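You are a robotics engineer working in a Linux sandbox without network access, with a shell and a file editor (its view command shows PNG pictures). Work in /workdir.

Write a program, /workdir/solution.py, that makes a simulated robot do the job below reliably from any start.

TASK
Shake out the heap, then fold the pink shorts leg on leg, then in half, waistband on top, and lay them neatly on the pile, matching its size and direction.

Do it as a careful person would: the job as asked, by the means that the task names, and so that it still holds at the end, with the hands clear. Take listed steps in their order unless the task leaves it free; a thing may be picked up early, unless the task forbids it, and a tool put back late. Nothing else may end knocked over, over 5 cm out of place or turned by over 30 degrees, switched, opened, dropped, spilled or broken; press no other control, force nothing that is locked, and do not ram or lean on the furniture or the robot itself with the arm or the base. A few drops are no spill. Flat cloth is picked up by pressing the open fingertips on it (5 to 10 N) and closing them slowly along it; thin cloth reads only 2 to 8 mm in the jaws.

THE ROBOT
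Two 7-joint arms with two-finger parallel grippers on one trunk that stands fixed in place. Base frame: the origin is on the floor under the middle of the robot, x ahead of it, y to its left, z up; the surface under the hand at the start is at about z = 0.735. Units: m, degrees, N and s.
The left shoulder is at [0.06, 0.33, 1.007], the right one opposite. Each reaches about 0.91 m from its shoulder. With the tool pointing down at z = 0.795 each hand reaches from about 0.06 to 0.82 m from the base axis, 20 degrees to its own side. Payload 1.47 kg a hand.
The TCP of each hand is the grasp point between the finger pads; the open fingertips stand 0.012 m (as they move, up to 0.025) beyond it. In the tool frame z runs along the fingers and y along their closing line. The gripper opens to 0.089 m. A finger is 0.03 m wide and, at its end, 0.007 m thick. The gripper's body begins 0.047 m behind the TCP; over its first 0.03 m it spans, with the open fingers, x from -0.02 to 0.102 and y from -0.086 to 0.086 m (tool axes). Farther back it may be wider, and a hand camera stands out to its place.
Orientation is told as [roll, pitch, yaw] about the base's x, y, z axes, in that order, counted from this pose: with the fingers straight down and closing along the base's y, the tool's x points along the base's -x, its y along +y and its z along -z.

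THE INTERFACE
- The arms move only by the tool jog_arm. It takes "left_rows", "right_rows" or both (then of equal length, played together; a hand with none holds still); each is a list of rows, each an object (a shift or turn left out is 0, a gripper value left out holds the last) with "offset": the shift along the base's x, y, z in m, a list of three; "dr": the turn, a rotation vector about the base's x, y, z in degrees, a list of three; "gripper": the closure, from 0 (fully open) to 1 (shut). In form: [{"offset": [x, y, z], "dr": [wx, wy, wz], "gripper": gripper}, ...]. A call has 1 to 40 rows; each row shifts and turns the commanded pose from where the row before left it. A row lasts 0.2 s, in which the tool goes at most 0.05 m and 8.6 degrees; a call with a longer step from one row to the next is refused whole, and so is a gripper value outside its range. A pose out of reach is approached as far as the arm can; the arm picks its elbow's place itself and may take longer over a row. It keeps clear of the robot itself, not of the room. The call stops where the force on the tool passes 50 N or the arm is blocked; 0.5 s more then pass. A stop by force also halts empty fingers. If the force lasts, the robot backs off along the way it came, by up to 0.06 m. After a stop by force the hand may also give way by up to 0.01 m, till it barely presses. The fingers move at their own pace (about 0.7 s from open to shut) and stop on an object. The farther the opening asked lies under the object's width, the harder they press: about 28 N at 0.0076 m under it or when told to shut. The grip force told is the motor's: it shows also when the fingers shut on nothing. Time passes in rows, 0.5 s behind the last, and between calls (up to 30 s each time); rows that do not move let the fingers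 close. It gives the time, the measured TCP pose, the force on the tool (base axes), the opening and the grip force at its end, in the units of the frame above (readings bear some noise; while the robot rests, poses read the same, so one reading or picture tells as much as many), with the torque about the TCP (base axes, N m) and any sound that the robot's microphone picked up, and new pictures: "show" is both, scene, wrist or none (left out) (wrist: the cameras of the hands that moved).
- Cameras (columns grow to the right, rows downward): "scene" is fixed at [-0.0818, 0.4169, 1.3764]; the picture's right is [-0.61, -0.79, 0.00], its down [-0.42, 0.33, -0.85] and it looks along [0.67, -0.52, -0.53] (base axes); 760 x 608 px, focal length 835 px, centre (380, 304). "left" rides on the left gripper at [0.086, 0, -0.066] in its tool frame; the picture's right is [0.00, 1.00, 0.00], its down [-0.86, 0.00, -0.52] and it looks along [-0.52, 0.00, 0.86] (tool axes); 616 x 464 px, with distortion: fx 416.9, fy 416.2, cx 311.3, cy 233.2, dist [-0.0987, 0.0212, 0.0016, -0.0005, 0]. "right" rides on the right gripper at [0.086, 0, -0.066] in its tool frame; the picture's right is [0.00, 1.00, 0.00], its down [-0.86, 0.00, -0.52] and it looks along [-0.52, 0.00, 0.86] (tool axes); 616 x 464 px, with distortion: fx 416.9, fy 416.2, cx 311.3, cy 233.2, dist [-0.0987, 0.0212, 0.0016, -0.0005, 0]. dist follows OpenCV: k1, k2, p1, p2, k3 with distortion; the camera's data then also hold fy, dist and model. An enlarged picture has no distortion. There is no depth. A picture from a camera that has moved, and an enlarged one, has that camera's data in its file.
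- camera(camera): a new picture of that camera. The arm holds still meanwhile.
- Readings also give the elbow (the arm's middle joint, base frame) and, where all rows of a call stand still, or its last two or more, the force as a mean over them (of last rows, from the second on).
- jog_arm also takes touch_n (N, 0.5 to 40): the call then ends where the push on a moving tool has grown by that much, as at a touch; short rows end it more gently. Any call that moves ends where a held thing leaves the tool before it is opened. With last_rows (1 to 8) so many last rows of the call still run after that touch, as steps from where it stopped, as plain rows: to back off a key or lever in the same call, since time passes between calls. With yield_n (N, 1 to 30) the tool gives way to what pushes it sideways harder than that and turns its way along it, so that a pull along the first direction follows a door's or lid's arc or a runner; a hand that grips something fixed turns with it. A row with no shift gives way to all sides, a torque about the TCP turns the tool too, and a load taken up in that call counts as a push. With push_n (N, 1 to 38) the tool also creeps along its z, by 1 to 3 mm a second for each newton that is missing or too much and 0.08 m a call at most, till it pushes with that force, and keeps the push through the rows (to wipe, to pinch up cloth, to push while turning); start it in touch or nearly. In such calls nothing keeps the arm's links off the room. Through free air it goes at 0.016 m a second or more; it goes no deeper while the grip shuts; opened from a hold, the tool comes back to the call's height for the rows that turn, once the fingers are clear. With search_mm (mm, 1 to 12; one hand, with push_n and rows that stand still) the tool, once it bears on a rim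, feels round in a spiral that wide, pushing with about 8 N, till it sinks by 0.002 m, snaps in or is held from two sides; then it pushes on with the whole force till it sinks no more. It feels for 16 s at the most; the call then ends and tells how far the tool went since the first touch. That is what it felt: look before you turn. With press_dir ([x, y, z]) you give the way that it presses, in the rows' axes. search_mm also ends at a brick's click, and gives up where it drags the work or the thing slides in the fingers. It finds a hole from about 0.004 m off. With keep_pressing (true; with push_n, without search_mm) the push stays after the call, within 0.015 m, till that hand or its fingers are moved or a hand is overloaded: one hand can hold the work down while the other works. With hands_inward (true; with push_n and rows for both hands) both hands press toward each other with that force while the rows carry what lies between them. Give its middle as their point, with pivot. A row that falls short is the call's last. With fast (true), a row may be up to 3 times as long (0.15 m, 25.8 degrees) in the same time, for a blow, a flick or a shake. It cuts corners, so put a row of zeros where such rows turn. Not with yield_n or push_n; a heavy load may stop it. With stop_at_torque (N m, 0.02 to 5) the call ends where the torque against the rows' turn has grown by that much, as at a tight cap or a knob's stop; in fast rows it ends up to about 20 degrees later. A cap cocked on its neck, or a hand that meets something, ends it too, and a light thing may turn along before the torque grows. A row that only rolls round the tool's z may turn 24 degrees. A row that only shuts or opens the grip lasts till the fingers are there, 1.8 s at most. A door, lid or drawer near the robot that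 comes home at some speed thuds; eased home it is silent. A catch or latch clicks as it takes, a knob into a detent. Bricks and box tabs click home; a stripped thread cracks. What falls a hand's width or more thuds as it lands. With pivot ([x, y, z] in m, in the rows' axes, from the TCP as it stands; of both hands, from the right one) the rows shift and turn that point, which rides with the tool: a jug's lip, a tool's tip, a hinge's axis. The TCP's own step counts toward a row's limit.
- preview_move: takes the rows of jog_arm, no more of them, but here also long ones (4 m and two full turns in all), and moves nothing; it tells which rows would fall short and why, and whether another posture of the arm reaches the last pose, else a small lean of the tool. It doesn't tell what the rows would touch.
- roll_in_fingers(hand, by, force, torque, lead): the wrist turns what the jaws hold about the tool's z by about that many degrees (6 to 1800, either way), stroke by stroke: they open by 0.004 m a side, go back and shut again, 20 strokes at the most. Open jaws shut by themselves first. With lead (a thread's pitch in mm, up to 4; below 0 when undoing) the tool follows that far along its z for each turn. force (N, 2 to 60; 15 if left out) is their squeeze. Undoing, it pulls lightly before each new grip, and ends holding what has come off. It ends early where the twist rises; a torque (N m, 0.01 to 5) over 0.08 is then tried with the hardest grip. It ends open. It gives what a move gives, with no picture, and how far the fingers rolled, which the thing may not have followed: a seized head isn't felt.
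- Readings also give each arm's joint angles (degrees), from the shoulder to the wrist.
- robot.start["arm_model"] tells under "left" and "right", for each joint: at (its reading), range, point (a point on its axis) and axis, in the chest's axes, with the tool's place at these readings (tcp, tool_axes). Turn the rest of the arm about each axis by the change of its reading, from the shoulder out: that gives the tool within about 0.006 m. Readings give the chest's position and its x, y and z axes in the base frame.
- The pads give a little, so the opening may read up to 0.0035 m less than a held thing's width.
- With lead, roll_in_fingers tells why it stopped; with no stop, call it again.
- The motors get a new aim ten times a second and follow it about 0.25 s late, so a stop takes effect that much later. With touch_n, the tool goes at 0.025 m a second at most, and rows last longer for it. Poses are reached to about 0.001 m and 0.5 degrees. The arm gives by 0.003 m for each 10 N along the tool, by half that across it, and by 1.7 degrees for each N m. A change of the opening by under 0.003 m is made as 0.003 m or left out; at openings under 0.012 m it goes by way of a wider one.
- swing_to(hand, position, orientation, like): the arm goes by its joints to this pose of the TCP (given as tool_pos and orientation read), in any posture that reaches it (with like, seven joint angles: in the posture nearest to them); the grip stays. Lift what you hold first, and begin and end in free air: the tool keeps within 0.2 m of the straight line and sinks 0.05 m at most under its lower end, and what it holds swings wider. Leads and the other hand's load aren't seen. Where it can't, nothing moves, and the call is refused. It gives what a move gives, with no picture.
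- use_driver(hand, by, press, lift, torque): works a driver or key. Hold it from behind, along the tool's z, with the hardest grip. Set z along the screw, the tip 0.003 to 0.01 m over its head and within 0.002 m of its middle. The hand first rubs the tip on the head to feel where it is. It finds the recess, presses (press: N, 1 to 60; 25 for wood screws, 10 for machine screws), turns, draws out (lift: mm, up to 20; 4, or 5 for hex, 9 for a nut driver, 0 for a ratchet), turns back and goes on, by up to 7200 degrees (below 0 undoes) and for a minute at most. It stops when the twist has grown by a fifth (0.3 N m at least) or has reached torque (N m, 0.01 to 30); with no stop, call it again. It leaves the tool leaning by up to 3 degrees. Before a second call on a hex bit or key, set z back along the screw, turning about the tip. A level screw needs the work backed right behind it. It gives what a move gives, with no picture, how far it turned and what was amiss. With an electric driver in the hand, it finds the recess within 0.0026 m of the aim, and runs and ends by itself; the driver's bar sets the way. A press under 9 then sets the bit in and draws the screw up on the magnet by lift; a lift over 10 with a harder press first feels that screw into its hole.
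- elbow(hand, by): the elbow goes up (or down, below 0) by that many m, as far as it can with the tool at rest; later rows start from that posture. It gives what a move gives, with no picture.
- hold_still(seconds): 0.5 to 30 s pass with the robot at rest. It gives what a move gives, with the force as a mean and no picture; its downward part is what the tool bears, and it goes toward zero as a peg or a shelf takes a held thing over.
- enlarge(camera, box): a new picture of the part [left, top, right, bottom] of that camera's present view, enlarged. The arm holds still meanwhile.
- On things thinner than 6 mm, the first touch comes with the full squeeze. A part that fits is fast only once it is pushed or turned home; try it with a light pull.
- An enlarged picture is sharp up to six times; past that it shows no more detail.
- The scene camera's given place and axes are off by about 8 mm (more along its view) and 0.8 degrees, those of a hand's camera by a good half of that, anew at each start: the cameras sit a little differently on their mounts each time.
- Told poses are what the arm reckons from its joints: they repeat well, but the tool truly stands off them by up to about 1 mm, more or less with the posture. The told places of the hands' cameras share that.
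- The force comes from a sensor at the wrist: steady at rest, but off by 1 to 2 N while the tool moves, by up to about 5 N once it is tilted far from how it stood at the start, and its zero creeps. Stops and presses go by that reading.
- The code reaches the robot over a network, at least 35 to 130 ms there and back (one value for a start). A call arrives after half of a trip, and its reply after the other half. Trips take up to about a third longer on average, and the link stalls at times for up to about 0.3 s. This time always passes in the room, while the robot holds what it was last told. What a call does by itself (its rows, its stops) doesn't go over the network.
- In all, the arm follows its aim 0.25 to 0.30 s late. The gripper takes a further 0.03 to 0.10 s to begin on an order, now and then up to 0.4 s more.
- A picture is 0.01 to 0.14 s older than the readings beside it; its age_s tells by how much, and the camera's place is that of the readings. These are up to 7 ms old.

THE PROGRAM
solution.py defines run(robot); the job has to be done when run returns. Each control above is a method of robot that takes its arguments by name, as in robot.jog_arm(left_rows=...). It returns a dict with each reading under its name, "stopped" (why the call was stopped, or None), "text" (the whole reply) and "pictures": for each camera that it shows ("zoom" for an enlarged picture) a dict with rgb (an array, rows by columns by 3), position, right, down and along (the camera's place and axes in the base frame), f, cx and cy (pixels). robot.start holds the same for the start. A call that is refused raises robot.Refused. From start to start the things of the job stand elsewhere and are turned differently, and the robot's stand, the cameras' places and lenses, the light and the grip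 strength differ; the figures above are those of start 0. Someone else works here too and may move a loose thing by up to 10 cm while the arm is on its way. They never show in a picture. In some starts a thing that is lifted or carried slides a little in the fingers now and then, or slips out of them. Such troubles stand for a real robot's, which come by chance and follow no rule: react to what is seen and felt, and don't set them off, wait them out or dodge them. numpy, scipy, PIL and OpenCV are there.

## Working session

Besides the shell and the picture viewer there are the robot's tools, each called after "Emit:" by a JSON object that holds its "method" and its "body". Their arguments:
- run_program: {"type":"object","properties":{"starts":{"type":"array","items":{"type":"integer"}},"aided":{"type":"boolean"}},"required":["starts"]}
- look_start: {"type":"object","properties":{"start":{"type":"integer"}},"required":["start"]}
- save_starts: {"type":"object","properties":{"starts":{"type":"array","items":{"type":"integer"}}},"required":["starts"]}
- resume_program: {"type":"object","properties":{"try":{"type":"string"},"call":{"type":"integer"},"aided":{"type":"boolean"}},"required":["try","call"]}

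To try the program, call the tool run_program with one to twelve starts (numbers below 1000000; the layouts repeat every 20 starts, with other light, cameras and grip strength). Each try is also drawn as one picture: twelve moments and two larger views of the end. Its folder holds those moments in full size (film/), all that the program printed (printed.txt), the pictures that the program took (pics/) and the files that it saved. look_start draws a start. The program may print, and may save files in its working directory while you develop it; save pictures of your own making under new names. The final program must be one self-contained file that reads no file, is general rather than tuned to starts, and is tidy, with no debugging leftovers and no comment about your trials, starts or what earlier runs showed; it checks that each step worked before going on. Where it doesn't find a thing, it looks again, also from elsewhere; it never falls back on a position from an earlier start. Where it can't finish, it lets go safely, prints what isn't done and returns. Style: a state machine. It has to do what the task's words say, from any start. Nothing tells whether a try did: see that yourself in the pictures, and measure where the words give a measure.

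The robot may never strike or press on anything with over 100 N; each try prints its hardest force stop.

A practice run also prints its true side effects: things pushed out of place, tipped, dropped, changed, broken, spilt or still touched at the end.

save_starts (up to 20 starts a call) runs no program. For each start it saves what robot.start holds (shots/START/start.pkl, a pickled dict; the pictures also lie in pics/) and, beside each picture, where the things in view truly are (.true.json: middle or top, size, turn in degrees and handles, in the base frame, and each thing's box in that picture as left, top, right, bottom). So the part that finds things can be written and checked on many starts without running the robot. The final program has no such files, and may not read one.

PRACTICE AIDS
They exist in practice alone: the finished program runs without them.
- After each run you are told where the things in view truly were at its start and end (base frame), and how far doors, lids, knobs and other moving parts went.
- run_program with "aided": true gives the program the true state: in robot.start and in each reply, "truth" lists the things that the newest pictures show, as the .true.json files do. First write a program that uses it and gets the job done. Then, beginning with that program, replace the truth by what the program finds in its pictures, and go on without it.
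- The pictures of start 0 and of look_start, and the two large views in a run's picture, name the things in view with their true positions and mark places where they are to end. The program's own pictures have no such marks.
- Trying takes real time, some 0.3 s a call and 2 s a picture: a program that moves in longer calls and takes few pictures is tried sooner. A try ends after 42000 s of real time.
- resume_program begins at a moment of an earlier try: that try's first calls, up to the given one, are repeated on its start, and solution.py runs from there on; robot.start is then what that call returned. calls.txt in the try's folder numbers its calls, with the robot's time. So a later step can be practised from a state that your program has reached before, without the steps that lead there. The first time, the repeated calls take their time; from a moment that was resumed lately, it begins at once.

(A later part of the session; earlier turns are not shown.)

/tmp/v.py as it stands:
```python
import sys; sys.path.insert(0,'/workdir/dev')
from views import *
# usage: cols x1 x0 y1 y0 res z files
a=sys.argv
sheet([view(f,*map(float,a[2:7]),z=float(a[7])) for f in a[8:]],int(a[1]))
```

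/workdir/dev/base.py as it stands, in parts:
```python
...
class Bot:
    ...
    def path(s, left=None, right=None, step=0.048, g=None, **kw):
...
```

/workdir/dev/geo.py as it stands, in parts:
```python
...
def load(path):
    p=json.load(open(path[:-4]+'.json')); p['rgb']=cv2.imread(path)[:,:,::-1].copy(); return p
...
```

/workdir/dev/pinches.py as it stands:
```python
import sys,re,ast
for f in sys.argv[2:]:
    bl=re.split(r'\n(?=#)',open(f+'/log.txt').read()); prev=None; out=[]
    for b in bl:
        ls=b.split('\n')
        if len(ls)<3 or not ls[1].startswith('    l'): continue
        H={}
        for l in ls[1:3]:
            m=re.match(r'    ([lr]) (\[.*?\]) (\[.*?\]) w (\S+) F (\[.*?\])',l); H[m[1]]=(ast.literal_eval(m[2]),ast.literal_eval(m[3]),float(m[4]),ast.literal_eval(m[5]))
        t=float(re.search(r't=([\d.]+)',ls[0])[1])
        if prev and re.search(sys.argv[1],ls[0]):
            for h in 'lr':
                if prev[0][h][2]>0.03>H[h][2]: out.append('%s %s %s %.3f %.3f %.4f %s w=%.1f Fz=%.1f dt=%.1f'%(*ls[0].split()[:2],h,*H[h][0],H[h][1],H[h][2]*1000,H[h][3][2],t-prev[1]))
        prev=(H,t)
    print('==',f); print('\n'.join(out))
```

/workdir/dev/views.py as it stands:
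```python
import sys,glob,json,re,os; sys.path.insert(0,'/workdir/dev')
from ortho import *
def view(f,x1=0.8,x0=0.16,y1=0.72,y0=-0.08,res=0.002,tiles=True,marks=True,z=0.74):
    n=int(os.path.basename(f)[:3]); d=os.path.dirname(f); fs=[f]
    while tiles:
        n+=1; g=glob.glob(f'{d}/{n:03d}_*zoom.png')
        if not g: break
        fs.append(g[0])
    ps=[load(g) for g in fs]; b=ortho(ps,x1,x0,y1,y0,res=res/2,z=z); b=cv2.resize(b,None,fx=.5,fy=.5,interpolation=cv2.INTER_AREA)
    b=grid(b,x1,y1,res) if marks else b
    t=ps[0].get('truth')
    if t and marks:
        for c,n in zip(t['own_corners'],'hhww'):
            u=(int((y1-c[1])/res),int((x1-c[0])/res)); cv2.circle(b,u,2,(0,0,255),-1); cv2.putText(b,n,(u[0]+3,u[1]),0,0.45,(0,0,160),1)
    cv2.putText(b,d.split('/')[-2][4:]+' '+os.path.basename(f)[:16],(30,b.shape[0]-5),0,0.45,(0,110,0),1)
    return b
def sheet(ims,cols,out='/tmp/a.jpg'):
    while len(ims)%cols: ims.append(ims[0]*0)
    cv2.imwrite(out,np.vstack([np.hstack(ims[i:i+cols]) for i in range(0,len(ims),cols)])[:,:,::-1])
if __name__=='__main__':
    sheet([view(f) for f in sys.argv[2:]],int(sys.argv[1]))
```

View /tmp/a1.jpg

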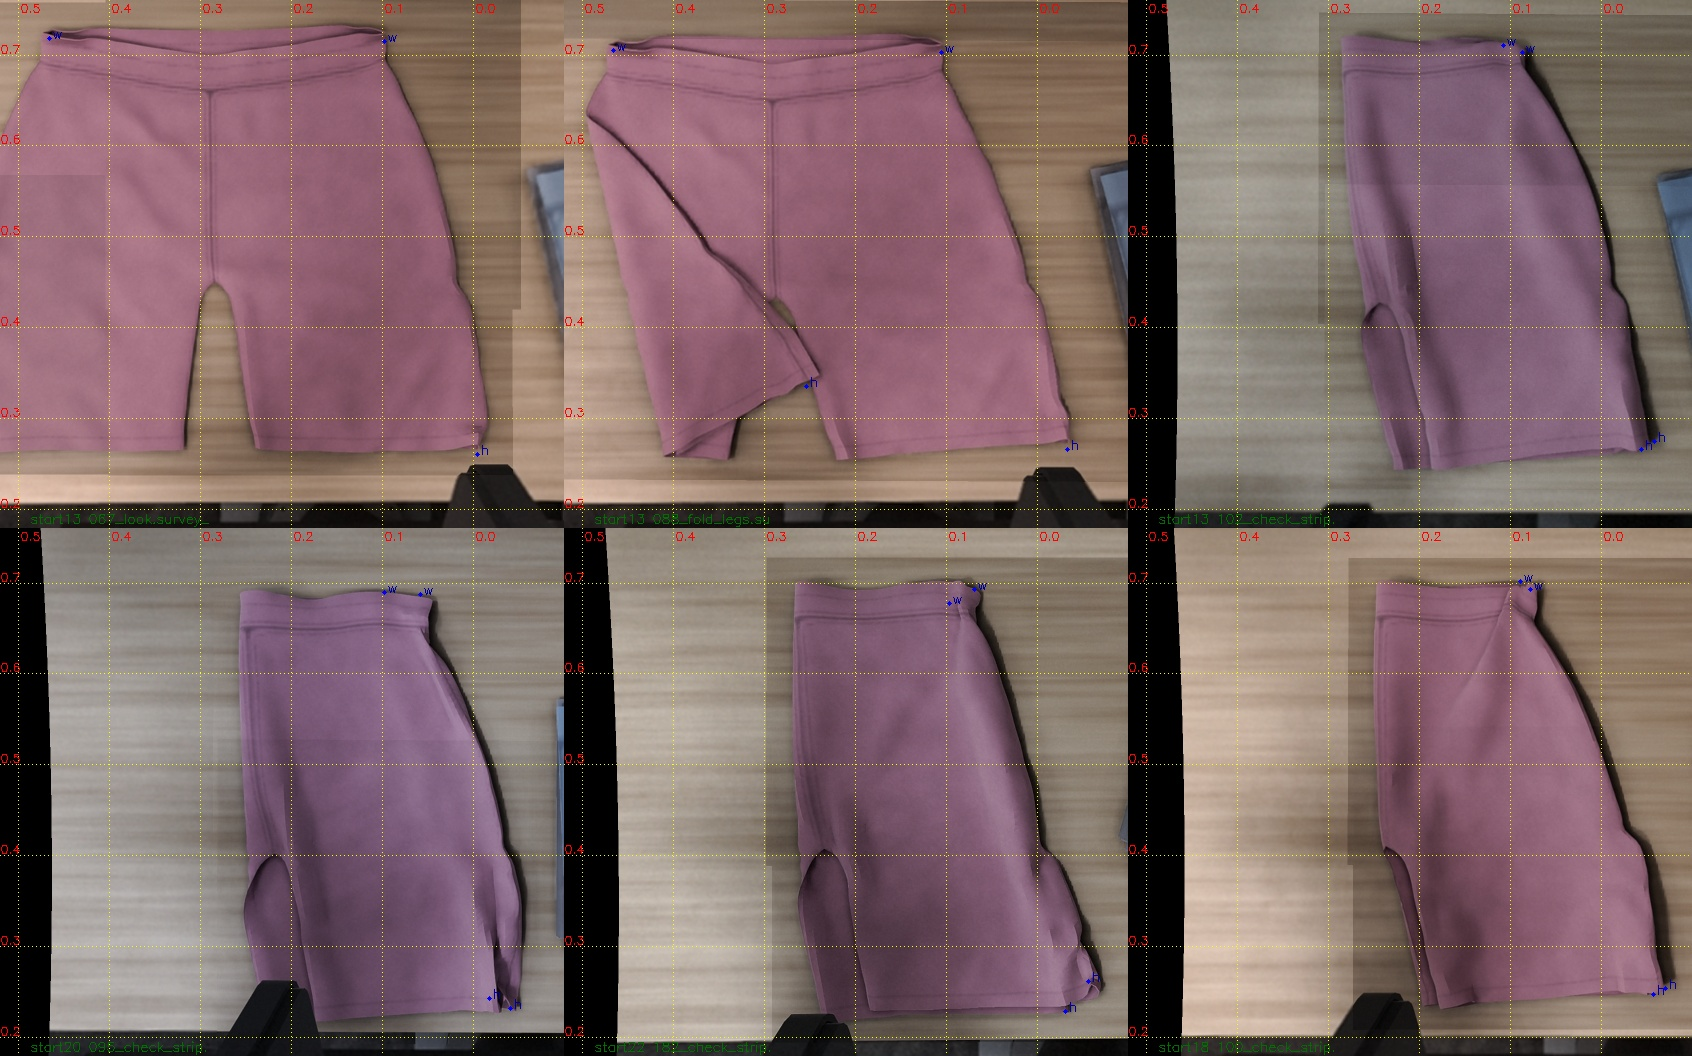

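View /tmp/a2.jpg

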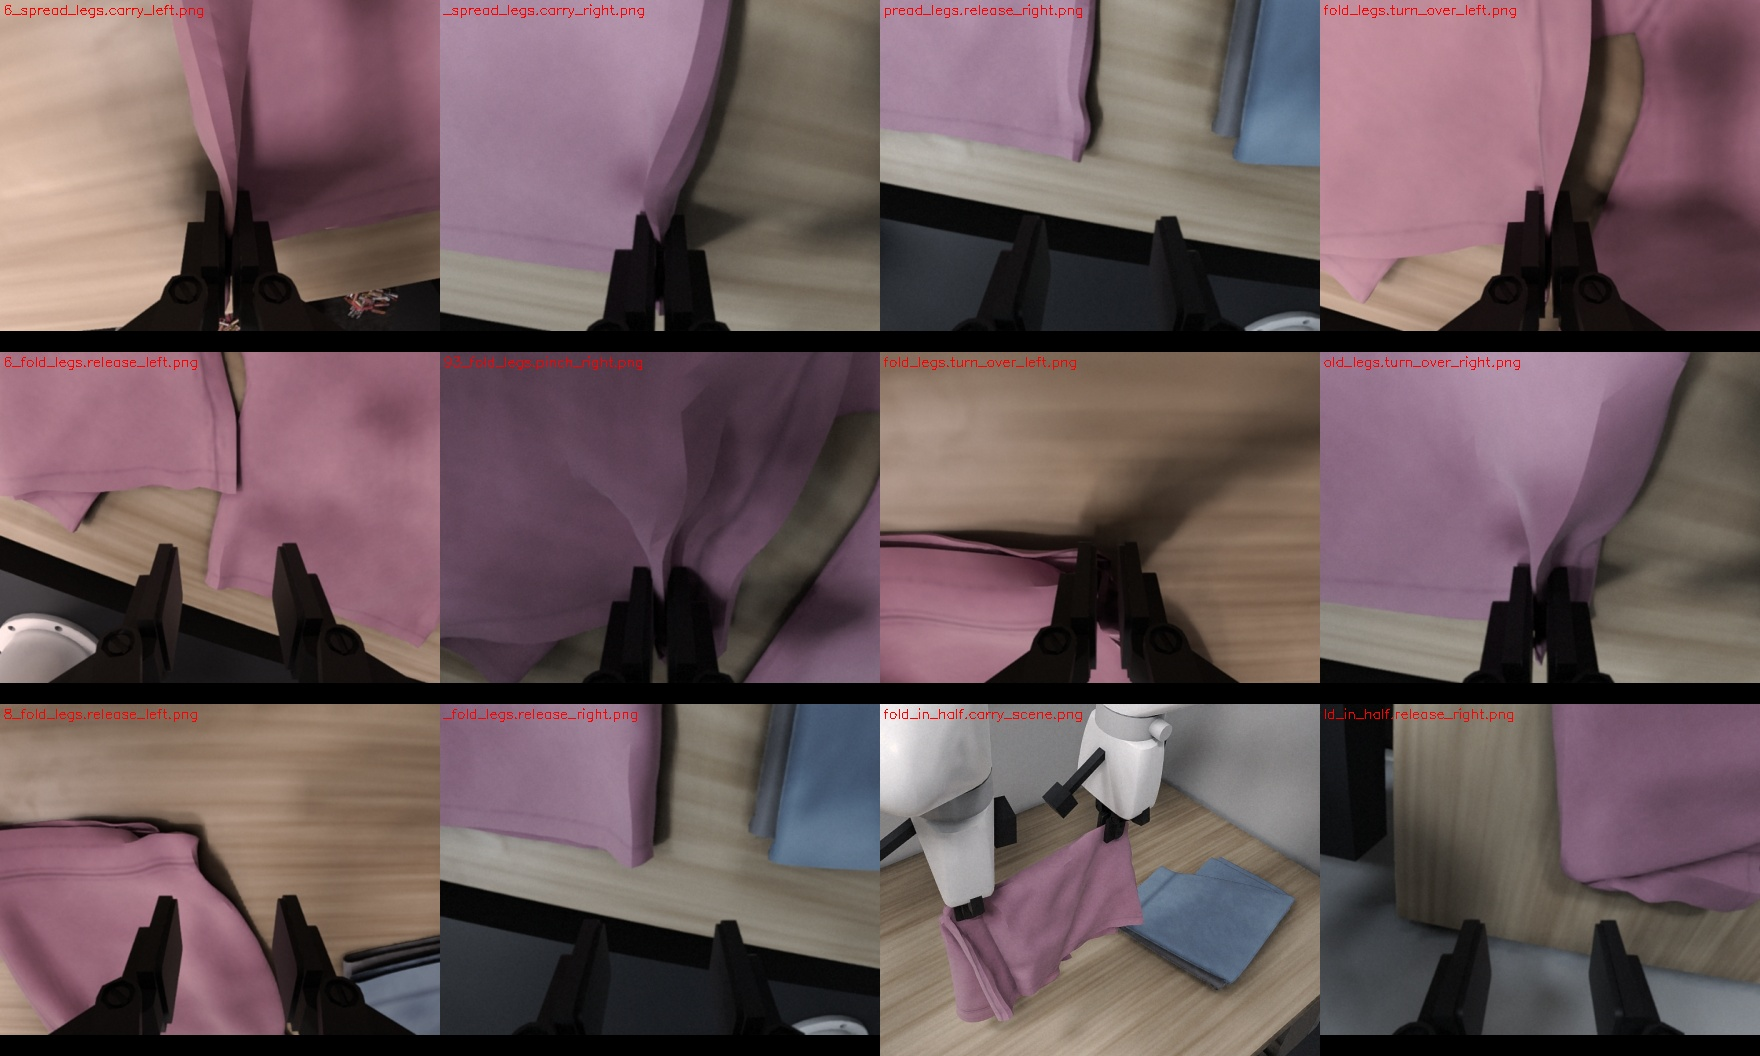

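```bash
cd /workdir && cat > /tmp/h.py <<'E'
import sys,glob,json,os,re,numpy as np
np.set_printoptions(precision=3,suppress=True,linewidth=200)
for d in sys.argv[2:]:
    print('==',d); last=None
    for f in sorted(glob.glob(d+'/my/*.json')):
        b=os.path.basename(f)
        if not re.search(sys.argv[1],b) or b[:3]==last or 'zoom' in b: continue
        last=b[:3]; j=json.load(open(f)); t=j['truth']; c=np.array(t['own_corners'])
        H=j['hands']; fm=lambda v:' '.join('%4d'%round(1000*x) for x in v)
        print('%-28s'%b[:28],'L',fm(H['left'][:3]),'w%2d'%round(H['left'][6]*1000),'R',fm(H['right'][:3]),'w%2d'%round(H['right'][6]*1000),'|',' | '.join(fm(p-[0,0,.735]) for p in c),'|n',fm(t['neck'][:2]),'top',round(1000*(t['top_z']-.735)))
E
python3 /tmp/h.py 'spread_legs|fold_legs|check_strip' runs/011_start{13,18,19,20,22,23}
```

```text
== runs/011_start13
074_spread_legs.pinch_left.j L  277  547  763 w 8 R  286   16  763 w 8 |  253  555   17 |  260    6   15 |  713   97   21 |  712  470   19 |n  727  284 top 31
076_spread_legs.carry_left.j L  282  586  769 w 3 R  291  -23  767 w 3 |  257  593   22 |  264  -30   21 |  703  105   21 |  705  464   18 |n  718  283 top 36
079_spread_legs.release_righ L  282  586  769 w 3 R  292  -43  876 w40 |  257  592   22 |  265  -33   14 |  702  105   21 |  706  464   18 |n  718  283 top 36
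083_fold_legs.turn_over_left L  351  279  773 w 3 R  360  -50  900 w40 |  327  268   27 |  265  -34   14 |  702  105   21 |  705  465   18 |n  718  283 top 40
086_fold_legs.release_left.j L  349  253  876 w40 R  360  -50  900 w40 |  335  253   14 |  265  -34   14 |  702  105   21 |  705  465   18 |n  718  283 top 25
088_fold_legs.survey_left.js L  316  330 1382 w89 R  421 -140 1050 w89 |  335  253   14 |  265  -34   14 |  702  105   21 |  705  465   18 |n  718  283 top 25
093_fold_legs.pinch_left.jso L  706  445  764 w 9 R  334  305  763 w 5 |  319  279    4 |  265  -34   14 |  702  104   20 |  691  442   16 |n  718  284 top 32
095_fold_legs.turn_over_left L  707  101  769 w 9 R  292  -20  769 w 5 |  270  -40   13 |  265  -43    2 |  711  100    8 |  691   97   21 |n  717  268 top 31
098_fold_legs.release_left.j L  707   62  879 w40 R  292  -60  876 w40 |  274  -59   10 |  266  -45    2 |  710  107   13 |  702   86    4 |n  713  274 top 33
102_check_strip.survey_left. L  421  519 1049 w89 R  340 -100 1359 w89 |  274  -59   10 |  266  -45    2 |  710  107   13 |  702   86    4 |n  713  274 top 33
== runs/011_start18
074_spread_legs.pinch_left.j L  236  516  763 w 2 R  256   -4  762 w 6 |  224  519    5 |  242   -9   16 |  704   76   16 |  694  439   16 |n  710  271 top 28
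076_spread_legs.carry_left.j L  256  566  770 w 2 R  264  -45  768 w 3 |  244  568   12 |  250  -48   22 |  693   77   15 |  686  430   16 |n  701  268 top 34
079_spread_legs.release_righ L  256  565  770 w 2 R  263  -66  876 w40 |  243  568   12 |  248  -52   15 |  693   77   15 |  686  430   16 |n  702  268 top 28
083_fold_legs.turn_over_left L  321  256  773 w 2 R  359  -50  900 w40 |  311  252   14 |  248  -52   15 |  693   77   15 |  686  430   16 |n  702  268 top 29
086_fold_legs.release_left.j L  322  231  876 w40 R  359  -49  900 w40 |  310  251   10 |  248  -52   15 |  693   77   15 |  686  430   16 |n  702  268 top 28
091_fold_legs.pinch_left.jso L  690  419  763 w 3 R  306  284  763 w 6 |  297  281   25 |  248  -52   15 |  693   77   15 |  687  419   11 |n  702  269 top 29
093_fold_legs.turn_over_left L  694   79  771 w 3 R  264  -42  766 w 4 |  256  -43   29 |  247  -60    1 |  700   74    1 |  691   78   18 |n  704  221 top 39
096_fold_legs.release_left.j L  694   40  880 w40 R  264  -83  879 w40 |  254  -71   22 |  247  -58    1 |  701   88    6 |  692   77   10 |n  701  238 top 32
100_check_strip.survey_left. L  421  519 1050 w89 R  343 -101 1358 w89 |  254  -71   22 |  247  -58    1 |  701   88    6 |  692   77   10 |n  701  238 top 32
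== runs/011_start19
074_spread_legs.pinch_left.j L  257  556  762 w 2 R  247   56  763 w 4 |  227  561    1 |  225   38    1 |  687  114   31 |  698  465   17 |n  716  290 top 31
076_spread_legs.carry_left.j L  270  610  768 w 2 R  259   -1  767 w 4 |  239  617    7 |  236  -17    1 |  669  124   30 |  681  455   17 |n  691  290 top 30
079_spread_legs.release_righ L  270  610  768 w 2 R  258  -22  876 w40 |  239  617    7 |  237  -26    3 |  668  124   30 |  682  455   16 |n  691  290 top 30
083_fold_legs.turn_over_left L  326  300  774 w 2 R  359  -49  899 w40 |  294  286   18 |  237  -26    3 |  668  124   30 |  682  455   16 |n  692  290 top 30
086_fold_legs.release_left.j L  326  275  876 w40 R  359  -49  899 w40 |  296  281   14 |  237  -26    3 |  668  124   30 |  682  455   16 |n  692  290 top 30
091_fold_legs.pinch_left.jso L  691  450  762 w 2 R  312  326  763 w 7 |  289  298    8 |  237  -26    3 |  668  124   30 |  680  450   17 |n  692  290 top 30
093_fold_legs.turn_over_left L  685  135  769 w 2 R  258    3  768 w 3 |  227  -16   11 |  239  -35    1 |  678  114   10 |  674  135   25 |n  691  284 top 33
096_fold_legs.release_left.j L  685   96  880 w40 R  258  -38  879 w40 |  229  -36   10 |  240  -38    1 |  678  109   11 |  679  102   28 |n  692  279 top 34
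100_check_strip.survey_left. L  420  520 1050 w89 R  343 -101 1358 w89 |  229  -36   10 |  240  -38    1 |  678  109   11 |  679  102   28 |n  692  279 top 34
== runs/011_start20
069_spread_legs.pinch_left.j L  294  566  762 w10 R  246   36  762 w 4 |  269  578    4 |  234   35    3 |  696   80   17 |  711  452   28 |n  714  272 top 29
071_spread_legs.carry_left.j L  306  606  767 w 9 R  248    0  769 w 4 |  283  611   10 |  236   -1    9 |  684   86   16 |  697  444   27 |n  702  270 top 29
074_spread_legs.release_righ L  306  606  768 w 9 R  246  -19  876 w40 |  284  611   10 |  236    1    4 |  683   86   16 |  698  444   27 |n  702  270 top 29
078_fold_legs.turn_over_left L  338  293  773 w 4 R  359  -49  901 w40 |  313  285   17 |  236    1    4 |  683   86   16 |  697  445   27 |n  702  270 top 33
081_fold_legs.release_left.j L  336  268  876 w40 R  359  -49  901 w40 |  323  263   17 |  236    1    4 |  683   86   16 |  697  445   27 |n  702  270 top 30
086_fold_legs.pinch_left.jso L  719  417  762 w 3 R  329  320  763 w 7 |  307  304    9 |  236    1    4 |  683   86   16 |  702  418   26 |n  702  271 top 34
088_fold_legs.turn_over_left L  688   79  768 w 3 R  249    4  768 w 7 |  223   -3   15 |  239    0    2 |  689   86    1 |  673   82   31 |n  697  239 top 40
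091_fold_legs.release_left.j L  684   39  879 w40 R  243  -36  877 w40 |  232  -41   17 |  243  -18    2 |  689   97    6 |  687   58    9 |n  687  247 top 34
095_check_strip.survey_left. L  419  521 1050 w88 R  341 -100 1360 w89 |  232  -41   17 |  243  -18    2 |  689   97    6 |  687   58    9 |n  687  247 top 34
== runs/011_start22
156_spread_legs.pinch_left.j L  272  555  763 w 4 R  253   24  763 w 9 |  264  558   11 |  232   15   13 |  685   87   17 |  704  460   23 |n  711  272 top 28
158_spread_legs.carry_left.j L  286  597  768 w 4 R  258  -13  768 w 3 |  278  599   16 |  237  -26   25 |  671  100   16 |  693  456   21 |n  694  272 top 34
161_spread_legs.release_righ L  285  597  768 w 4 R  258  -34  876 w40 |  277  599   16 |  231  -29    9 |  670  100   16 |  694  456   21 |n  694  272 top 34
165_fold_legs.turn_over_left L  334  286  774 w 4 R  360  -50  900 w40 |  325  283   24 |  231  -29    9 |  670   99   16 |  693  456   21 |n  694  272 top 39
168_fold_legs.release_left.j L  333  260  876 w40 R  360  -50  900 w40 |  328  272   13 |  231  -29    9 |  670   99   16 |  693  456   21 |n  694  272 top 27
173_fold_legs.pinch_left.jso L  690  434  761 w 8 R  320  313  763 w 4 |  322  302    3 |  231  -29    9 |  670   99   16 |  696  436   17 |n  694  273 top 31
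175_fold_legs.turn_over_left L  677  104  771 w 4 R  259   -9  769 w 4 |  259  -19    8 |  229  -35    1 |  675   98    2 |  684  105   27 |n  694  257 top 36
178_fold_legs.release_left.j L  675   66  874 w40 R  257  -49  879 w40 |  261  -57   12 |  228  -32    2 |  677   96   10 |  692   68    9 |n  695  254 top 31
182_check_strip.survey_left. L  420  521 1051 w88 R  339 -100 1360 w88 |  261  -57   12 |  228  -32    2 |  677   96   10 |  692   68    9 |n  695  254 top 31
== runs/011_start23
105_spread_legs.pinch_left.j L  255  551  762 w 3 R  254   14  762 w 3 |  236  557    5 |  235    9   16 |  706   85   17 |  698  458   20 |n  707  269 top 30
107_spread_legs.carry_left.j L  257  579  769 w 3 R  261  -30  768 w 3 |  239  584   11 |  243  -35   23 |  692   92   16 |  681  450   20 |n  689  267 top 36
110_spread_legs.release_righ L  257  579  769 w 3 R  262  -51  876 w40 |  239  584   11 |  246  -39   19 |  692   91   16 |  681  450   19 |n  689  267 top 32
114_fold_legs.turn_over_left L  322  270  774 w 3 R  359  -50  900 w40 |  302  262   18 |  246  -39   19 |  692   91   16 |  680  450   20 |n  689  267 top 32
117_fold_legs.release_left.j L  322  246  877 w40 R  359  -50  900 w40 |  305  259    5 |  246  -39   19 |  692   91   16 |  680  450   20 |n  689  267 top 32
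122_fold_legs.pinch_left.jso L  684  446  762 w 8 R  308  297  762 w 2 |  292  286    5 |  246  -39   19 |  692   91   16 |  684  444    5 |n  690  267 top 32
124_fold_legs.turn_over_left L  691   91  770 w 3 R  261  -27  768 w 2 |  242  -33   11 |  251  -47    1 |  696   87    6 |  694   91    8 |n  690  268 top 32
127_fold_legs.release_left.j L  691   52  874 w40 R  262  -67  879 w40 |  248  -40   22 |  252  -48    7 |  696   89   11 |  690   89   12 |n  690  267 top 35
131_check_strip.survey_left. L  420  521 1050 w89 R  340 -102 1359 w88 |  248  -40   22 |  252  -48    7 |  696   89   11 |  690   89   12 |n  690  267 top 35
```

```bash
cd /workdir && python3 /tmp/v.py 5 0.80 0.16 0.82 -0.04 0.0022 0.742 $(for s in 16 17 21 22 23; do ls runs/011_start$s/my/*look.survey_left.png | tail -n +2 | head -5; done); python3 dev/pinches.py 'pinch' runs/011_start{16,17,21,22,9} | cut -c1-120
```

```text
== runs/011_start16
#9 shake_heap.pinch l 0.648 0.072 0.7649 [102, 0, 0] w=6.7 Fz=6.7 dt=9.0
#23 take_tip.pinch l 0.442 0.286 0.7647 [205, 1, 0] w=7.7 Fz=7.2 dt=3.1
#38 take_tip.pinch l 0.544 0.380 0.7625 [127, 0, 0] w=2.4 Fz=5.4 dt=3.0
#49 open_out.pinch r 0.326 0.186 0.7632 [-190, 0, 0] w=5.3 Fz=7.5 dt=3.0
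#69 take_tip.pinch l 0.704 0.672 0.7649 [160, 12, -4] w=1.7 Fz=5.9 dt=3.1
#80 open_out.pinch r 0.463 0.187 0.7671 [-183, 1, 0] w=7.7 Fz=7.7 dt=3.0
#100 shake_heap.pinch l 0.665 0.671 0.7643 [170, 0, 0] w=4.1 Fz=7.0 dt=4.6
#114 take_tip.pinch l 0.448 0.214 0.7672 [175, 1, 0] w=8.9 Fz=7.6 dt=3.0
#125 open_out.pinch r 0.333 0.262 0.7618 [-179, 0, 1] w=2.9 Fz=6.9 dt=3.0
#148 take_tip.pinch l 0.552 0.232 0.7629 [95, 0, 0] w=7.2 Fz=6.2 dt=3.1
#159 open_out.pinch r 0.441 0.334 0.7660 [-156, 17, 7] w=7.7 Fz=7.2 dt=3.0
#180 take_tip.pinch l 0.494 0.175 0.7634 [203, 0, 0] w=3.1 Fz=7.2 dt=3.0
== runs/011_start17
#9 shake_heap.pinch l 0.643 0.062 0.7641 [102, 0, 0] w=3.6 Fz=6.7 dt=5.2
#23 take_tip.pinch l 0.242 0.273 0.7677 [169, -22, 4] w=8.0 Fz=6.8 dt=3.0
#34 open_out.pinch r 0.330 0.214 0.7620 [-175, 0, 0] w=3.6 Fz=8.6 dt=3.1
#54 take_tip.pinch l 0.690 0.073 0.7643 [178, 0, 0] w=4.0 Fz=6.2 dt=3.0
#65 open_out.pinch r 0.306 0.178 0.7618 [-204, 0, 1] w=3.6 Fz=8.7 dt=3.0
#85 take_waist.pinch l 0.415 0.405 0.7636 [95, 0, 0] w=3.6 Fz=8.0 dt=3.6
#85 take_waist.pinch r 0.436 0.214 0.7647 [-250, 0, 0] w=10.4 Fz=7.6 dt=3.6
#105 take_tip.pinch l 0.246 0.121 0.7619 [126, -1, 1] w=3.6 Fz=7.3 dt=3.1
#116 open_out.pinch r 0.277 0.166 0.7619 [-179, 0, 0] w=3.2 Fz=7.5 dt=3.1
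#136 shake_heap.pinch l 0.713 0.708 0.7618 [196, 12, 3] w=4.7 Fz=7.5 dt=5.0
#150 take_tip.pinch l 0.241 0.189 0.7649 [172, -14, 1] w=8.4 Fz=7.9 dt=3.1
#161 open_out.pinch r 0.432 0.199 0.7645 [-192, 0, 0] w=8.7 Fz=7.5 dt=3.1
#181 take_waist.pinch l 0.356 0.566 0.7629 [90, 0, 0] w=10.8 Fz=8.0 dt=3.6
#181 take_waist.pinch r 0.340 0.247 0.7632 [-99, 0, 0] w=8.7 Fz=7.1 dt=3.6
== runs/011_start21
#9 shake_heap.pinch l 0.646 0.066 0.7631 [103, 0, 0] w=3.1 Fz=6.5 dt=9.1
#23 take_tip.pinch l 0.348 0.232 0.7630 [176, 0, 0] w=2.7 Fz=7.2 dt=3.0
#34 open_out.pinch r 0.472 0.173 0.7618 [-190, 0, 0] w=4.3 Fz=7.4 dt=3.0
#54 take_tip.pinch l 0.688 0.075 0.7622 [174, 1, 0] w=3.1 Fz=7.4 dt=3.0
#65 open_out.pinch r 0.364 0.198 0.7654 [-174, 0, 0] w=4.7 Fz=6.3 dt=3.1
#85 take_tip.pinch l 0.713 0.677 0.7640 [192, 10, 2] w=2.0 Fz=6.5 dt=3.0
#96 open_out.pinch r 0.369 0.179 0.7688 [-177, 0, 1] w=6.6 Fz=7.4 dt=3.0
#114 shake_heap.pinch l 0.664 0.668 0.7650 [169, 1, 0] w=7.0 Fz=7.5 dt=4.1
#128 take_tip.pinch l 0.399 0.201 0.7676 [169, 0, 0] w=6.2 Fz=7.6 dt=3.0
#139 open_out.pinch r 0.322 0.251 0.7650 [-189, 0, 0] w=7.0 Fz=8.0 dt=3.0
#158 take_tip.pinch l 0.349 0.224 0.7668 [262, 0, 0] w=5.1 Fz=6.4 dt=3.0
#169 open_out.pinch r 0.348 0.259 0.7622 [-201, 0, 0] w=6.6 Fz=7.6 dt=3.1
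== runs/011_start22
#9 shake_heap.pinch l 0.645 0.069 0.7626 [103, 0, 0] w=2.9 Fz=6.2 dt=5.0
#23 take_tip.pinch l 0.405 0.252 0.7611 [194, 0, 0] w=5.7 Fz=5.7 dt=3.1
#34 open_out.pinch r 0.391 0.185 0.7630 [-195, 0, 0] w=7.5 Fz=7.9 dt=3.0
#54 take_waist.pinch l 0.433 0.348 0.7613 [220, 0, 0] w=8.3 Fz=7.2 dt=3.1
#54 take_waist.pinch r 0.680 0.076 0.7655 [-195, 12, -3] w=7.3 Fz=7.5 dt=3.1
#74 take_tip.pinch l 0.710 0.082 0.7635 [242, 1, 0] w=7.5 Fz=6.2 dt=3.0
#85 open_out.pinch r 0.299 0.219 0.7612 [-184, 0, 0] w=6.5 Fz=8.0 dt=3.1
#105 take_tip.pinch l 0.669 0.080 0.7637 [173, 0, 0] w=3.9 Fz=6.9 dt=3.0
#116 open_out.pinch r 0.366 0.165 0.7626 [-207, 0, 0] w=4.4 Fz=7.5 dt=3.0
#136 take_waist.pinch l 0.355 0.564 0.7620 [89, 0, 0] w=2.9 Fz=7.8 dt=3.5
#136 take_waist.pinch r 0.349 0.258 0.7647 [-91, 0, 0] w=10.4 Fz=8.0 dt=3.5
#156 spread_legs.pinch l 0.272 0.555 0.7627 [164, 0, 0] w=3.6 Fz=8.8 dt=3.3
#156 spread_legs.pinch r 0.253 0.024 0.7628 [-167, 0, 0] w=9.1 Fz=7.5 dt=3.3
#173 fold_legs.pinch l 0.690 0.434 0.7614 [179, 1, 0] w=7.5 Fz=7.1 dt=3.1
#173 fold_legs.pinch r 0.320 0.313 0.7634 [-150, 0, 0] w=4.4 Fz=6.5 dt=3.1
== runs/011_start9
#9 shake_heap.pinch l 0.644 0.056 0.7668 [101, 0, 0] w=4.4 Fz=6.6 dt=4.8
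#23 take_tip.pinch l 0.217 0.292 0.7661 [162, -29, 9] w=3.9 Fz=7.1 dt=3.0
#40 take_tip.pinch l 0.457 0.194 0.7622 [230, 0, 0] w=3.6 Fz=6.7 dt=3.0
#51 open_out.pinch r 0.462 0.167 0.7629 [-199, 0, 0] w=3.6 Fz=7.6 dt=3.0
#71 take_waist.pinch l 0.359 0.507 0.7634 [95, 0, 0] w=8.8 Fz=6.2 dt=3.6
#71 take_waist.pinch r 0.380 0.235 0.7642 [-83, 0, 0] w=10.9 Fz=7.2 dt=3.6
#91 spread_legs.pinch l 0.235 0.525 0.7634 [172, -6, 1] w=6.0 Fz=7.5 dt=3.5
#91 spread_legs.pinch r 0.244 0.011 0.7629 [-168, 0, 0] w=9.9 Fz=6.5 dt=3.5
#112 fold_in_half.pinch l 0.423 0.174 0.7670 [299, 1, 0] w=7.3 Fz=7.8 dt=8.8
#112 fold_in_half.pinch r 0.501 0.032 0.7635 [-62, 0, 1] w=6.0 Fz=6.7 dt=8.8
```

View /tmp/a.jpg

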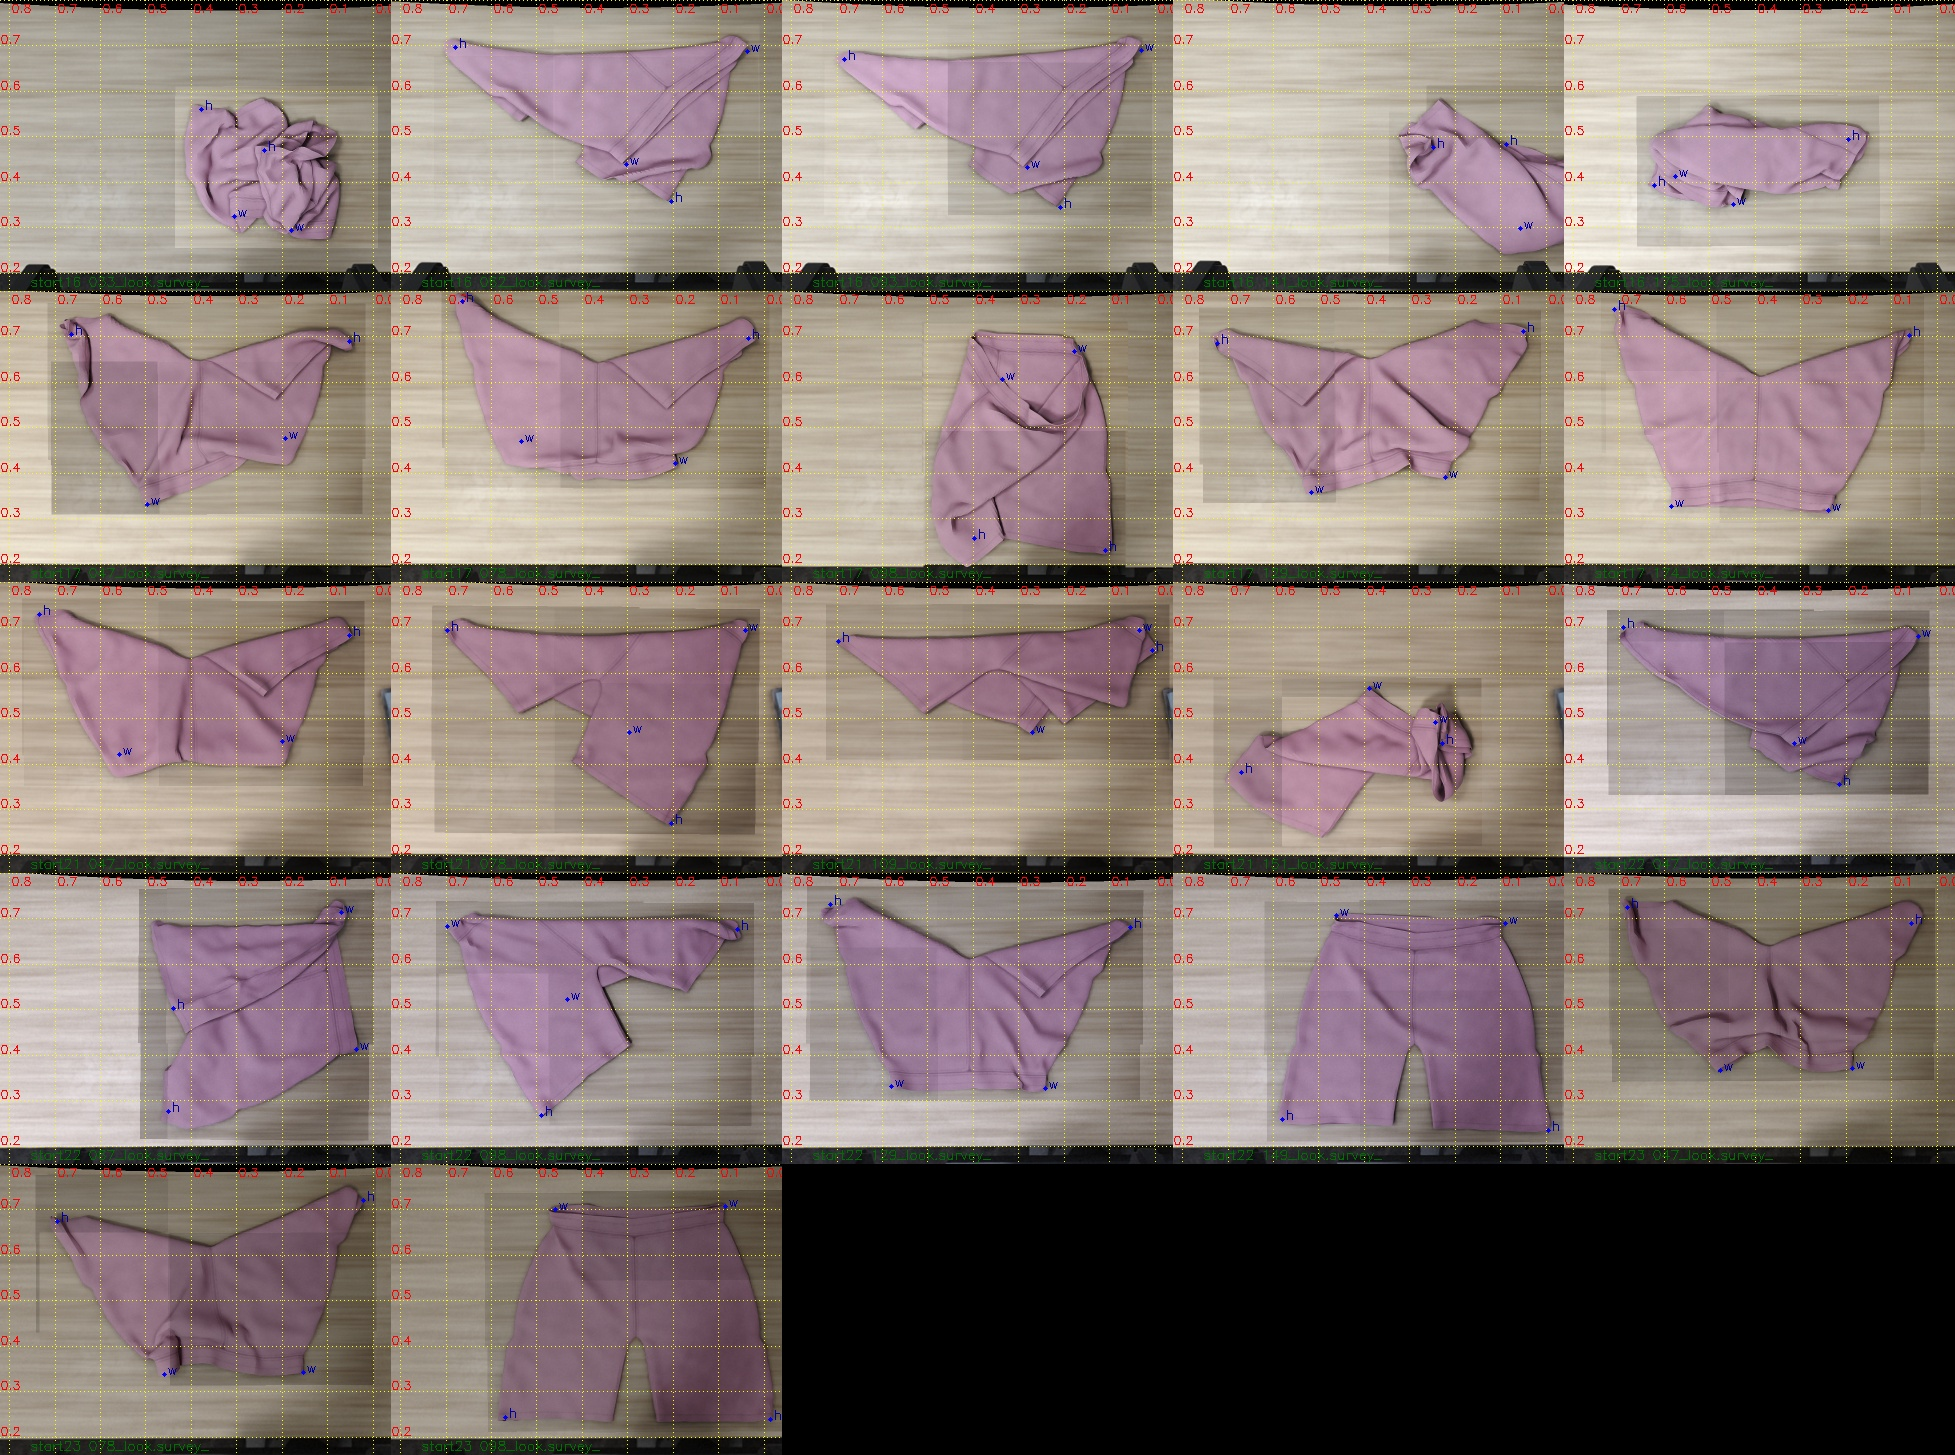

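```bash
cd /workdir && for s in 16 21 9; do echo == $s; grep -B9 -A3 'STOP.*held' runs/011_start$s/log.txt | grep -v truth | sed 's/ q \[.*//; s/; the commanded.*//' | cut -c1-150 | grep -v '^    !' ; done; cat /tmp/b.py
```

```text
== 16
>> take_tip
#22 take_tip.pinch  t=39.6 real=765 
    l [0.4475, 0.2707, 0.7715] [206, 0, 0] w 0.042 F [0.4, 0.1, 0.8]
    r [0.4196, -0.1396, 1.0498] [-180, 0, 0] w 0.0888 F [0.0, 0.1, -0.3]
#23 take_tip.pinch  t=42.7 real=863 
    l [0.4422, 0.2861, 0.7647] [205, 1, 0] w 0.0077 F [0.9, -2.2, 7.2]
    r [0.4195, -0.1396, 1.0497] [-180, 0, 0] w 0.0888 F [-0.2, 0.0, -0.1]
#25 take_tip.shake_and_trail  t=45.6 real=948 STOP stopped in row 10 (left hand): the held thing left the tool
    l [0.3678, 0.1331, 1.4732] [180, 34, -22] w 0.0 F [-0.4, 0.8, 0.1]
    r [0.4195, -0.1395, 1.0498] [-180, 0, 0] w 0.0888 F [-0.2, 0.5, -0.3]
--
#127 shake_and_lay.carry  t=196.2 real=3762 
    l [0.3411, 0.5744, 1.269] [184, 7, 12] w 0.0079 F [0.1, -0.3, -2.4]
    r [0.339, 0.0483, 1.2635] [-176, 3, 5] w 0.0029 F [0.0, 1.7, -1.8]
#129 open_out.shake_and_lay  t=200.1 real=3816 STOP stopped in row 16 (left hand): the force on the tool changed by as much as was asked
    l [0.34, 0.6445, 1.2696] [184, 7, 12] w 0.0084 F [-0.2, -2.8, -1.7]
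    r [0.3376, 0.0509, 1.2641] [-176, 3, 5] w 0.0029 F [-0.2, 2.8, -1.6]
>> width 0.591
#131 shake_and_lay.carry  t=202.5 real=3849 STOP stopped in row 8 (left hand): the held thing left the tool
    l [0.3774, 0.6346, 1.2514] [183, 0, 0] w 0.0 F [-6.1, -1.5, 4.9]
    r [0.3684, 0.0451, 1.2544] [-176, 4, 5] w 0.0029 F [-3.0, -2.9, 1.1]
--
#161 shake_and_lay.carry  t=244.7 real=4428 
    l [0.3406, 0.5064, 1.2687] [171, 3, 4] w 0.0031 F [-0.9, -1.1, -1.4]
    r [0.3379, 0.0511, 1.2632] [-164, 4, 5] w 0.0072 F [-0.3, 0.8, -2.0]
#163 open_out.shake_and_lay  t=248.3 real=4478 STOP stopped in row 15 (left hand): the force on the tool changed by as much as was asked
    l [0.3405, 0.5687, 1.2697] [171, 4, 5] w 0.0031 F [-0.4, -2.8, -1.3]
    r [0.3382, 0.0521, 1.2636] [-165, 4, 5] w 0.0072 F [0.2, 2.3, -1.7]
>> width 0.514
#165 shake_and_lay.carry  t=250.1 real=4504 STOP stopped in row 6 (right hand): the held thing left the tool
    l [0.3667, 0.5626, 1.2534] [171, -1, 0] w 0.0031 F [-4.0, 0.4, 2.7]
    r [0.3646, 0.0473, 1.2568] [-164, 4, 5] w 0.0 F [-4.9, -0.4, 2.7]
== 21
>> length 0.593
#138 open_out.pinch  t=212.9 real=3961 
    l [0.3698, 0.8084, 0.7854] [180, 0, 0] w 0.0051 F [-0.2, -1.2, -0.2]
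    r [0.317, 0.2326, 0.7703] [-190, 0, 0] w 0.0425 F [0.1, -0.2, 0.6]
#139 open_out.pinch  t=215.9 real=4019 
    l [0.3697, 0.8083, 0.7855] [180, 0, 0] w 0.0051 F [-0.2, -0.8, -0.4]
    r [0.3215, 0.2507, 0.765] [-189, 0, 0] w 0.007 F [-0.4, -2.8, 8.0]
#141 shake_and_lay.carry  t=218.6 real=4059 STOP stopped in row 8 (right hand): the held thing left the tool
    l [0.3404, 0.6541, 1.2689] [185, 11, 21] w 0.0051 F [-0.4, -0.7, -2.5]
    r [0.339, 0.1082, 1.2648] [-185, 8, 11] w 0.0 F [0.6, -0.3, 0.0]
== 9
>> take_tip
#22 take_tip.pinch  t=37.0 real=671 
    l [0.2104, 0.2761, 0.7741] [162, -29, 9] w 0.0424 F [-0.2, 0.1, -0.1]
    r [0.419, -0.1402, 1.0487] [-180, 0, 0] w 0.0889 F [0.1, 0.3, 0.2]
#23 take_tip.pinch  t=40.0 real=764 
    l [0.217, 0.2924, 0.7661] [162, -29, 9] w 0.0039 F [-1.0, -1.6, 7.1]
    r [0.419, -0.1403, 1.0487] [-180, 0, 0] w 0.0889 F [0.2, 0.3, 0.2]
#25 take_tip.shake_and_trail  t=42.4 real=831 STOP stopped in row 9 (left hand): the held thing left the tool
    l [0.3817, 0.1823, 1.3376] [180, 20, -12] w 0.0 F [0.1, 0.1, -0.4]
    r [0.4191, -0.1403, 1.0487] [-180, 0, 0] w 0.0889 F [0.0, 0.3, 0.0]
import sys; sys.path.insert(0,'/workdir/dev')
from lib import *
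ims=[]
for f in sys.argv[1:]:
    ps=tiles(f); t0=time.time(); P=Plan(ps,0.742); t1=time.time(); B,W=P.band(); G=P.band_grips(B,W); t2=time.time()
    im=P.rgb.copy()
    for m,w in zip(B,W): seg(im,m,m+w*0.012,(255,255,0),1)
    if ps[0].get('truth'):
        for c in ps[0]['truth']['own_corners'][2:]: dot(im,c,(0,0,255))
    for p,d in G: seg(im,p,p+d*0.033,(255,0,0),5)
    ims.append(crop(im,name(f)+' %d'%len(B)+(' %.2f'%dist(G[0][0],G[1][0]) if len(G)==2 else '')))
print(t1-t0,t2-t1); sheet(ims,5)
```

```bash
cd /workdir && cat > /tmp/f.py <<'E'
import sys,glob,json,os,re,numpy as np
# positions in the true pile's frame (along, across), mm
for d in sys.argv[2:]:
    print('==',d); last=None
    for f in sorted(glob.glob(d+'/my/*.json')):
        b=os.path.basename(f)
        if not re.search(sys.argv[1],b) or b[:3]==last or 'zoom' in b: continue
        last=b[:3]; j=json.load(open(f)); t=j['truth']; P=j['pile']; a=np.radians(P['yaw']+90)
        Fr=np.array([[np.cos(a),-np.sin(a)],[np.sin(a),np.cos(a)]]); g=lambda p:'%4d %4d %3d'%(*np.round(1000*((np.array(p[:2])-P['centre'][:2])@Fr)),round(1000*(p[2]-.767)))
        H=j['hands']
        print(b[:3],'L',g(H['left']),'R',g(H['right']),'|h',' |h'.join(g(p) for p in t['own_corners'][:2]),'|w',' |w'.join(g(p) for p in t['own_corners'][2:]),'|n',g(t['neck']),'top',round(1000*(t['top_z']-.767)), '\n     corners '+' |'.join(g(p) for p in t['corners']) if 'result' in b else '')
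E
python3 /tmp/f.py 'fold_in_half.(carry|release)|check_result' runs/011_start{13,18,19,23,6}; grep -c '    pile' runs/011_start*/log.txt | tr '\n' ' '
```

```text
== runs/011_start13
109 L   94  472 309 R   55  256 309 |h   26  218 119 |h  46  247  88 |w   99  343  32 |w  97  315  43 |n  165  491  45 top 310 
111 L  163  122 303 R  160  -92 303 |h  170 -136 117 |h 188 -108  89 |w  210    4  35 |w 214  -30  49 |n  242  156  52 top 305 
113 L -116  128  44 R -120  -88  43 |h    8 -149   1 |h  66 -105   9 |w  121    9  16 |w 133  -29   2 |n  135  155  25 top 44 
116 L -152  129 149 R -156  -88 150 |h    9 -150   1 |h  66 -105   9 |w  121    9  16 |w 131  -30   5 |n  132  154  23 top 34 
120 L  146  758 283 R  -81  176 592 |h    9 -150   1 |h  66 -105   9 |w  121    9  16 |w 131  -30   5 |n  132  154  23 top 34 
     corners -139  152  29 |-139 -127  -1 |  11 -163   5 | 131  168  11
== runs/011_start18
107 L   52  499 308 R   28  275 308 |h  -19  256 134 |h  31  253 106 |w   64  362  24 |w  85  360  39 |n  123  512  36 top 312 
109 L  164  124 305 R  163  -98 303 |h  141 -128 133 |h 194 -121 106 |w  204   -5  27 |w 222   -7  42 |n  240  151  43 top 310 
111 L -116  126  44 R -118  -97  44 |h   -8 -135   1 |h  44 -122  12 |w  143   -4  11 |w 131   -5  21 |n  138  152  30 top 50 
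114 L -153  124 150 R -153  -97 149 |h   -8 -135   1 |h  44 -122  11 |w  143   -4  11 |w 129   -8  20 |n  138  154  25 top 39 
118 L   91  810 283 R  -65  206 592 |h   -8 -135   1 |h  44 -122  11 |w  143   -4  11 |w 129   -8  20 |n  138  154  25 top 39 
     corners -137  160  19 |-142 -120  31 |  44 -122  11 | 137  167  11
== runs/011_start19
107 L   41  467 310 R    2  245 308 |h  -35  242 115 |h  -2  215 116 |w   46  333  30 |w  75  318  52 |n  142  473  52 top 312 
109 L  162  128 304 R  162  -95 303 |h  148 -112 116 |h 190 -127 119 |w  188    3  34 |w 230  -12  57 |n  240  162  50 top 311 
111 L -119  125  44 R -119  -96  43 |h    3 -116   1 |h  31 -131  14 |w  126    4  11 |w 116   -6  32 |n  124  161  33 top 48 
114 L -155  123 150 R -153  -98 149 |h    3 -116   1 |h  32 -131  12 |w  126    3  10 |w 118   -9  30 |n  126  166  25 top 31 
118 L  103  741 284 R  -94  150 592 |h    3 -116   1 |h  32 -131  12 |w  126    3  10 |w 118   -9  30 |n  126  166  25 top 31 
     corners -141  159  20 |-146 -112  25 |  32 -131  12 | 126  175  20
== runs/011_start23
138 L -113  508 309 R  -84  290 310 |h -108  276 114 |h -87  255 103 |w  -61  379  15 |w -53  382  35 |n  -37  544  43 top 308 
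140 L  164  129 305 R  166  -90 303 |h  163 -108 111 |h 183 -127 103 |w  208    2  16 |w 220    0  41 |n  257  161  53 top 307 
142 L -116  125  44 R -116  -93  43 |h   22 -113   3 |h  54 -133  12 |w  153    1  14 |w 136   -1   7 |n  131  176  22 top 44 
145 L -153  123 148 R -151  -94 150 |h   22 -113   4 |h  55 -133  12 |w  152    1  14 |w 132   -2   7 |n  128  177  20 top 31 
149 L -134  799 283 R -161  175 593 |h   22 -113   4 |h  55 -133  12 |w  152    1  14 |w 132   -2   7 |n  128  177  20 top 31 
     corners -111 -123  16 |  55 -133  12 | 130  177  10 |-137  158  22
== runs/011_start6
097 L   36  451 310 R   64  244 308 |h   36  236 117 |h  69  223  88 |w   94  288  37 |w  92  339  44 |n  117  461  34 top 310 
099 L  162  107 304 R  160  -99 303 |h  145 -110 116 |h 177 -124  88 |w  212  -52  39 |w 218   -4  48 |n  234  128  36 top 308 
101 L -118  106  44 R -119  -98  46 |h    9 -115   2 |h  55 -133  14 |w  128  -64  10 |w 117  -14  18 |n  138  125  18 top 47 
104 L -154  107 147 R -155  -98 149 |h    9 -114   2 |h  57 -132  13 |w  128  -64  10 |w 117  -14  17 |n  138  128   7 top 33 
108 L   89  745 284 R  -56  138 592 |h    9 -114   2 |h  57 -132  13 |w  128  -64  10 |w 117  -14  17 |n  138  128   7 top 33 
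     corners -147  143  11 |-141 -117  14 |  57 -132  13 | 138  138  23
runs/011_start13/log.txt:1 runs/011_start16/log.txt:1 runs/011_start17/log.txt:1 runs/011_start18/log.txt:1 runs/011_start19/log.txt:1 runs/011_start20/log.txt:1 runs/011_start21/log.txt:1 runs/011_start22/log.txt:1 runs/011_start23/log.txt:1 runs/011_start6/log.txt:1 runs/011_start8/log.txt:1 runs/011_start9/log.txt:1 
```

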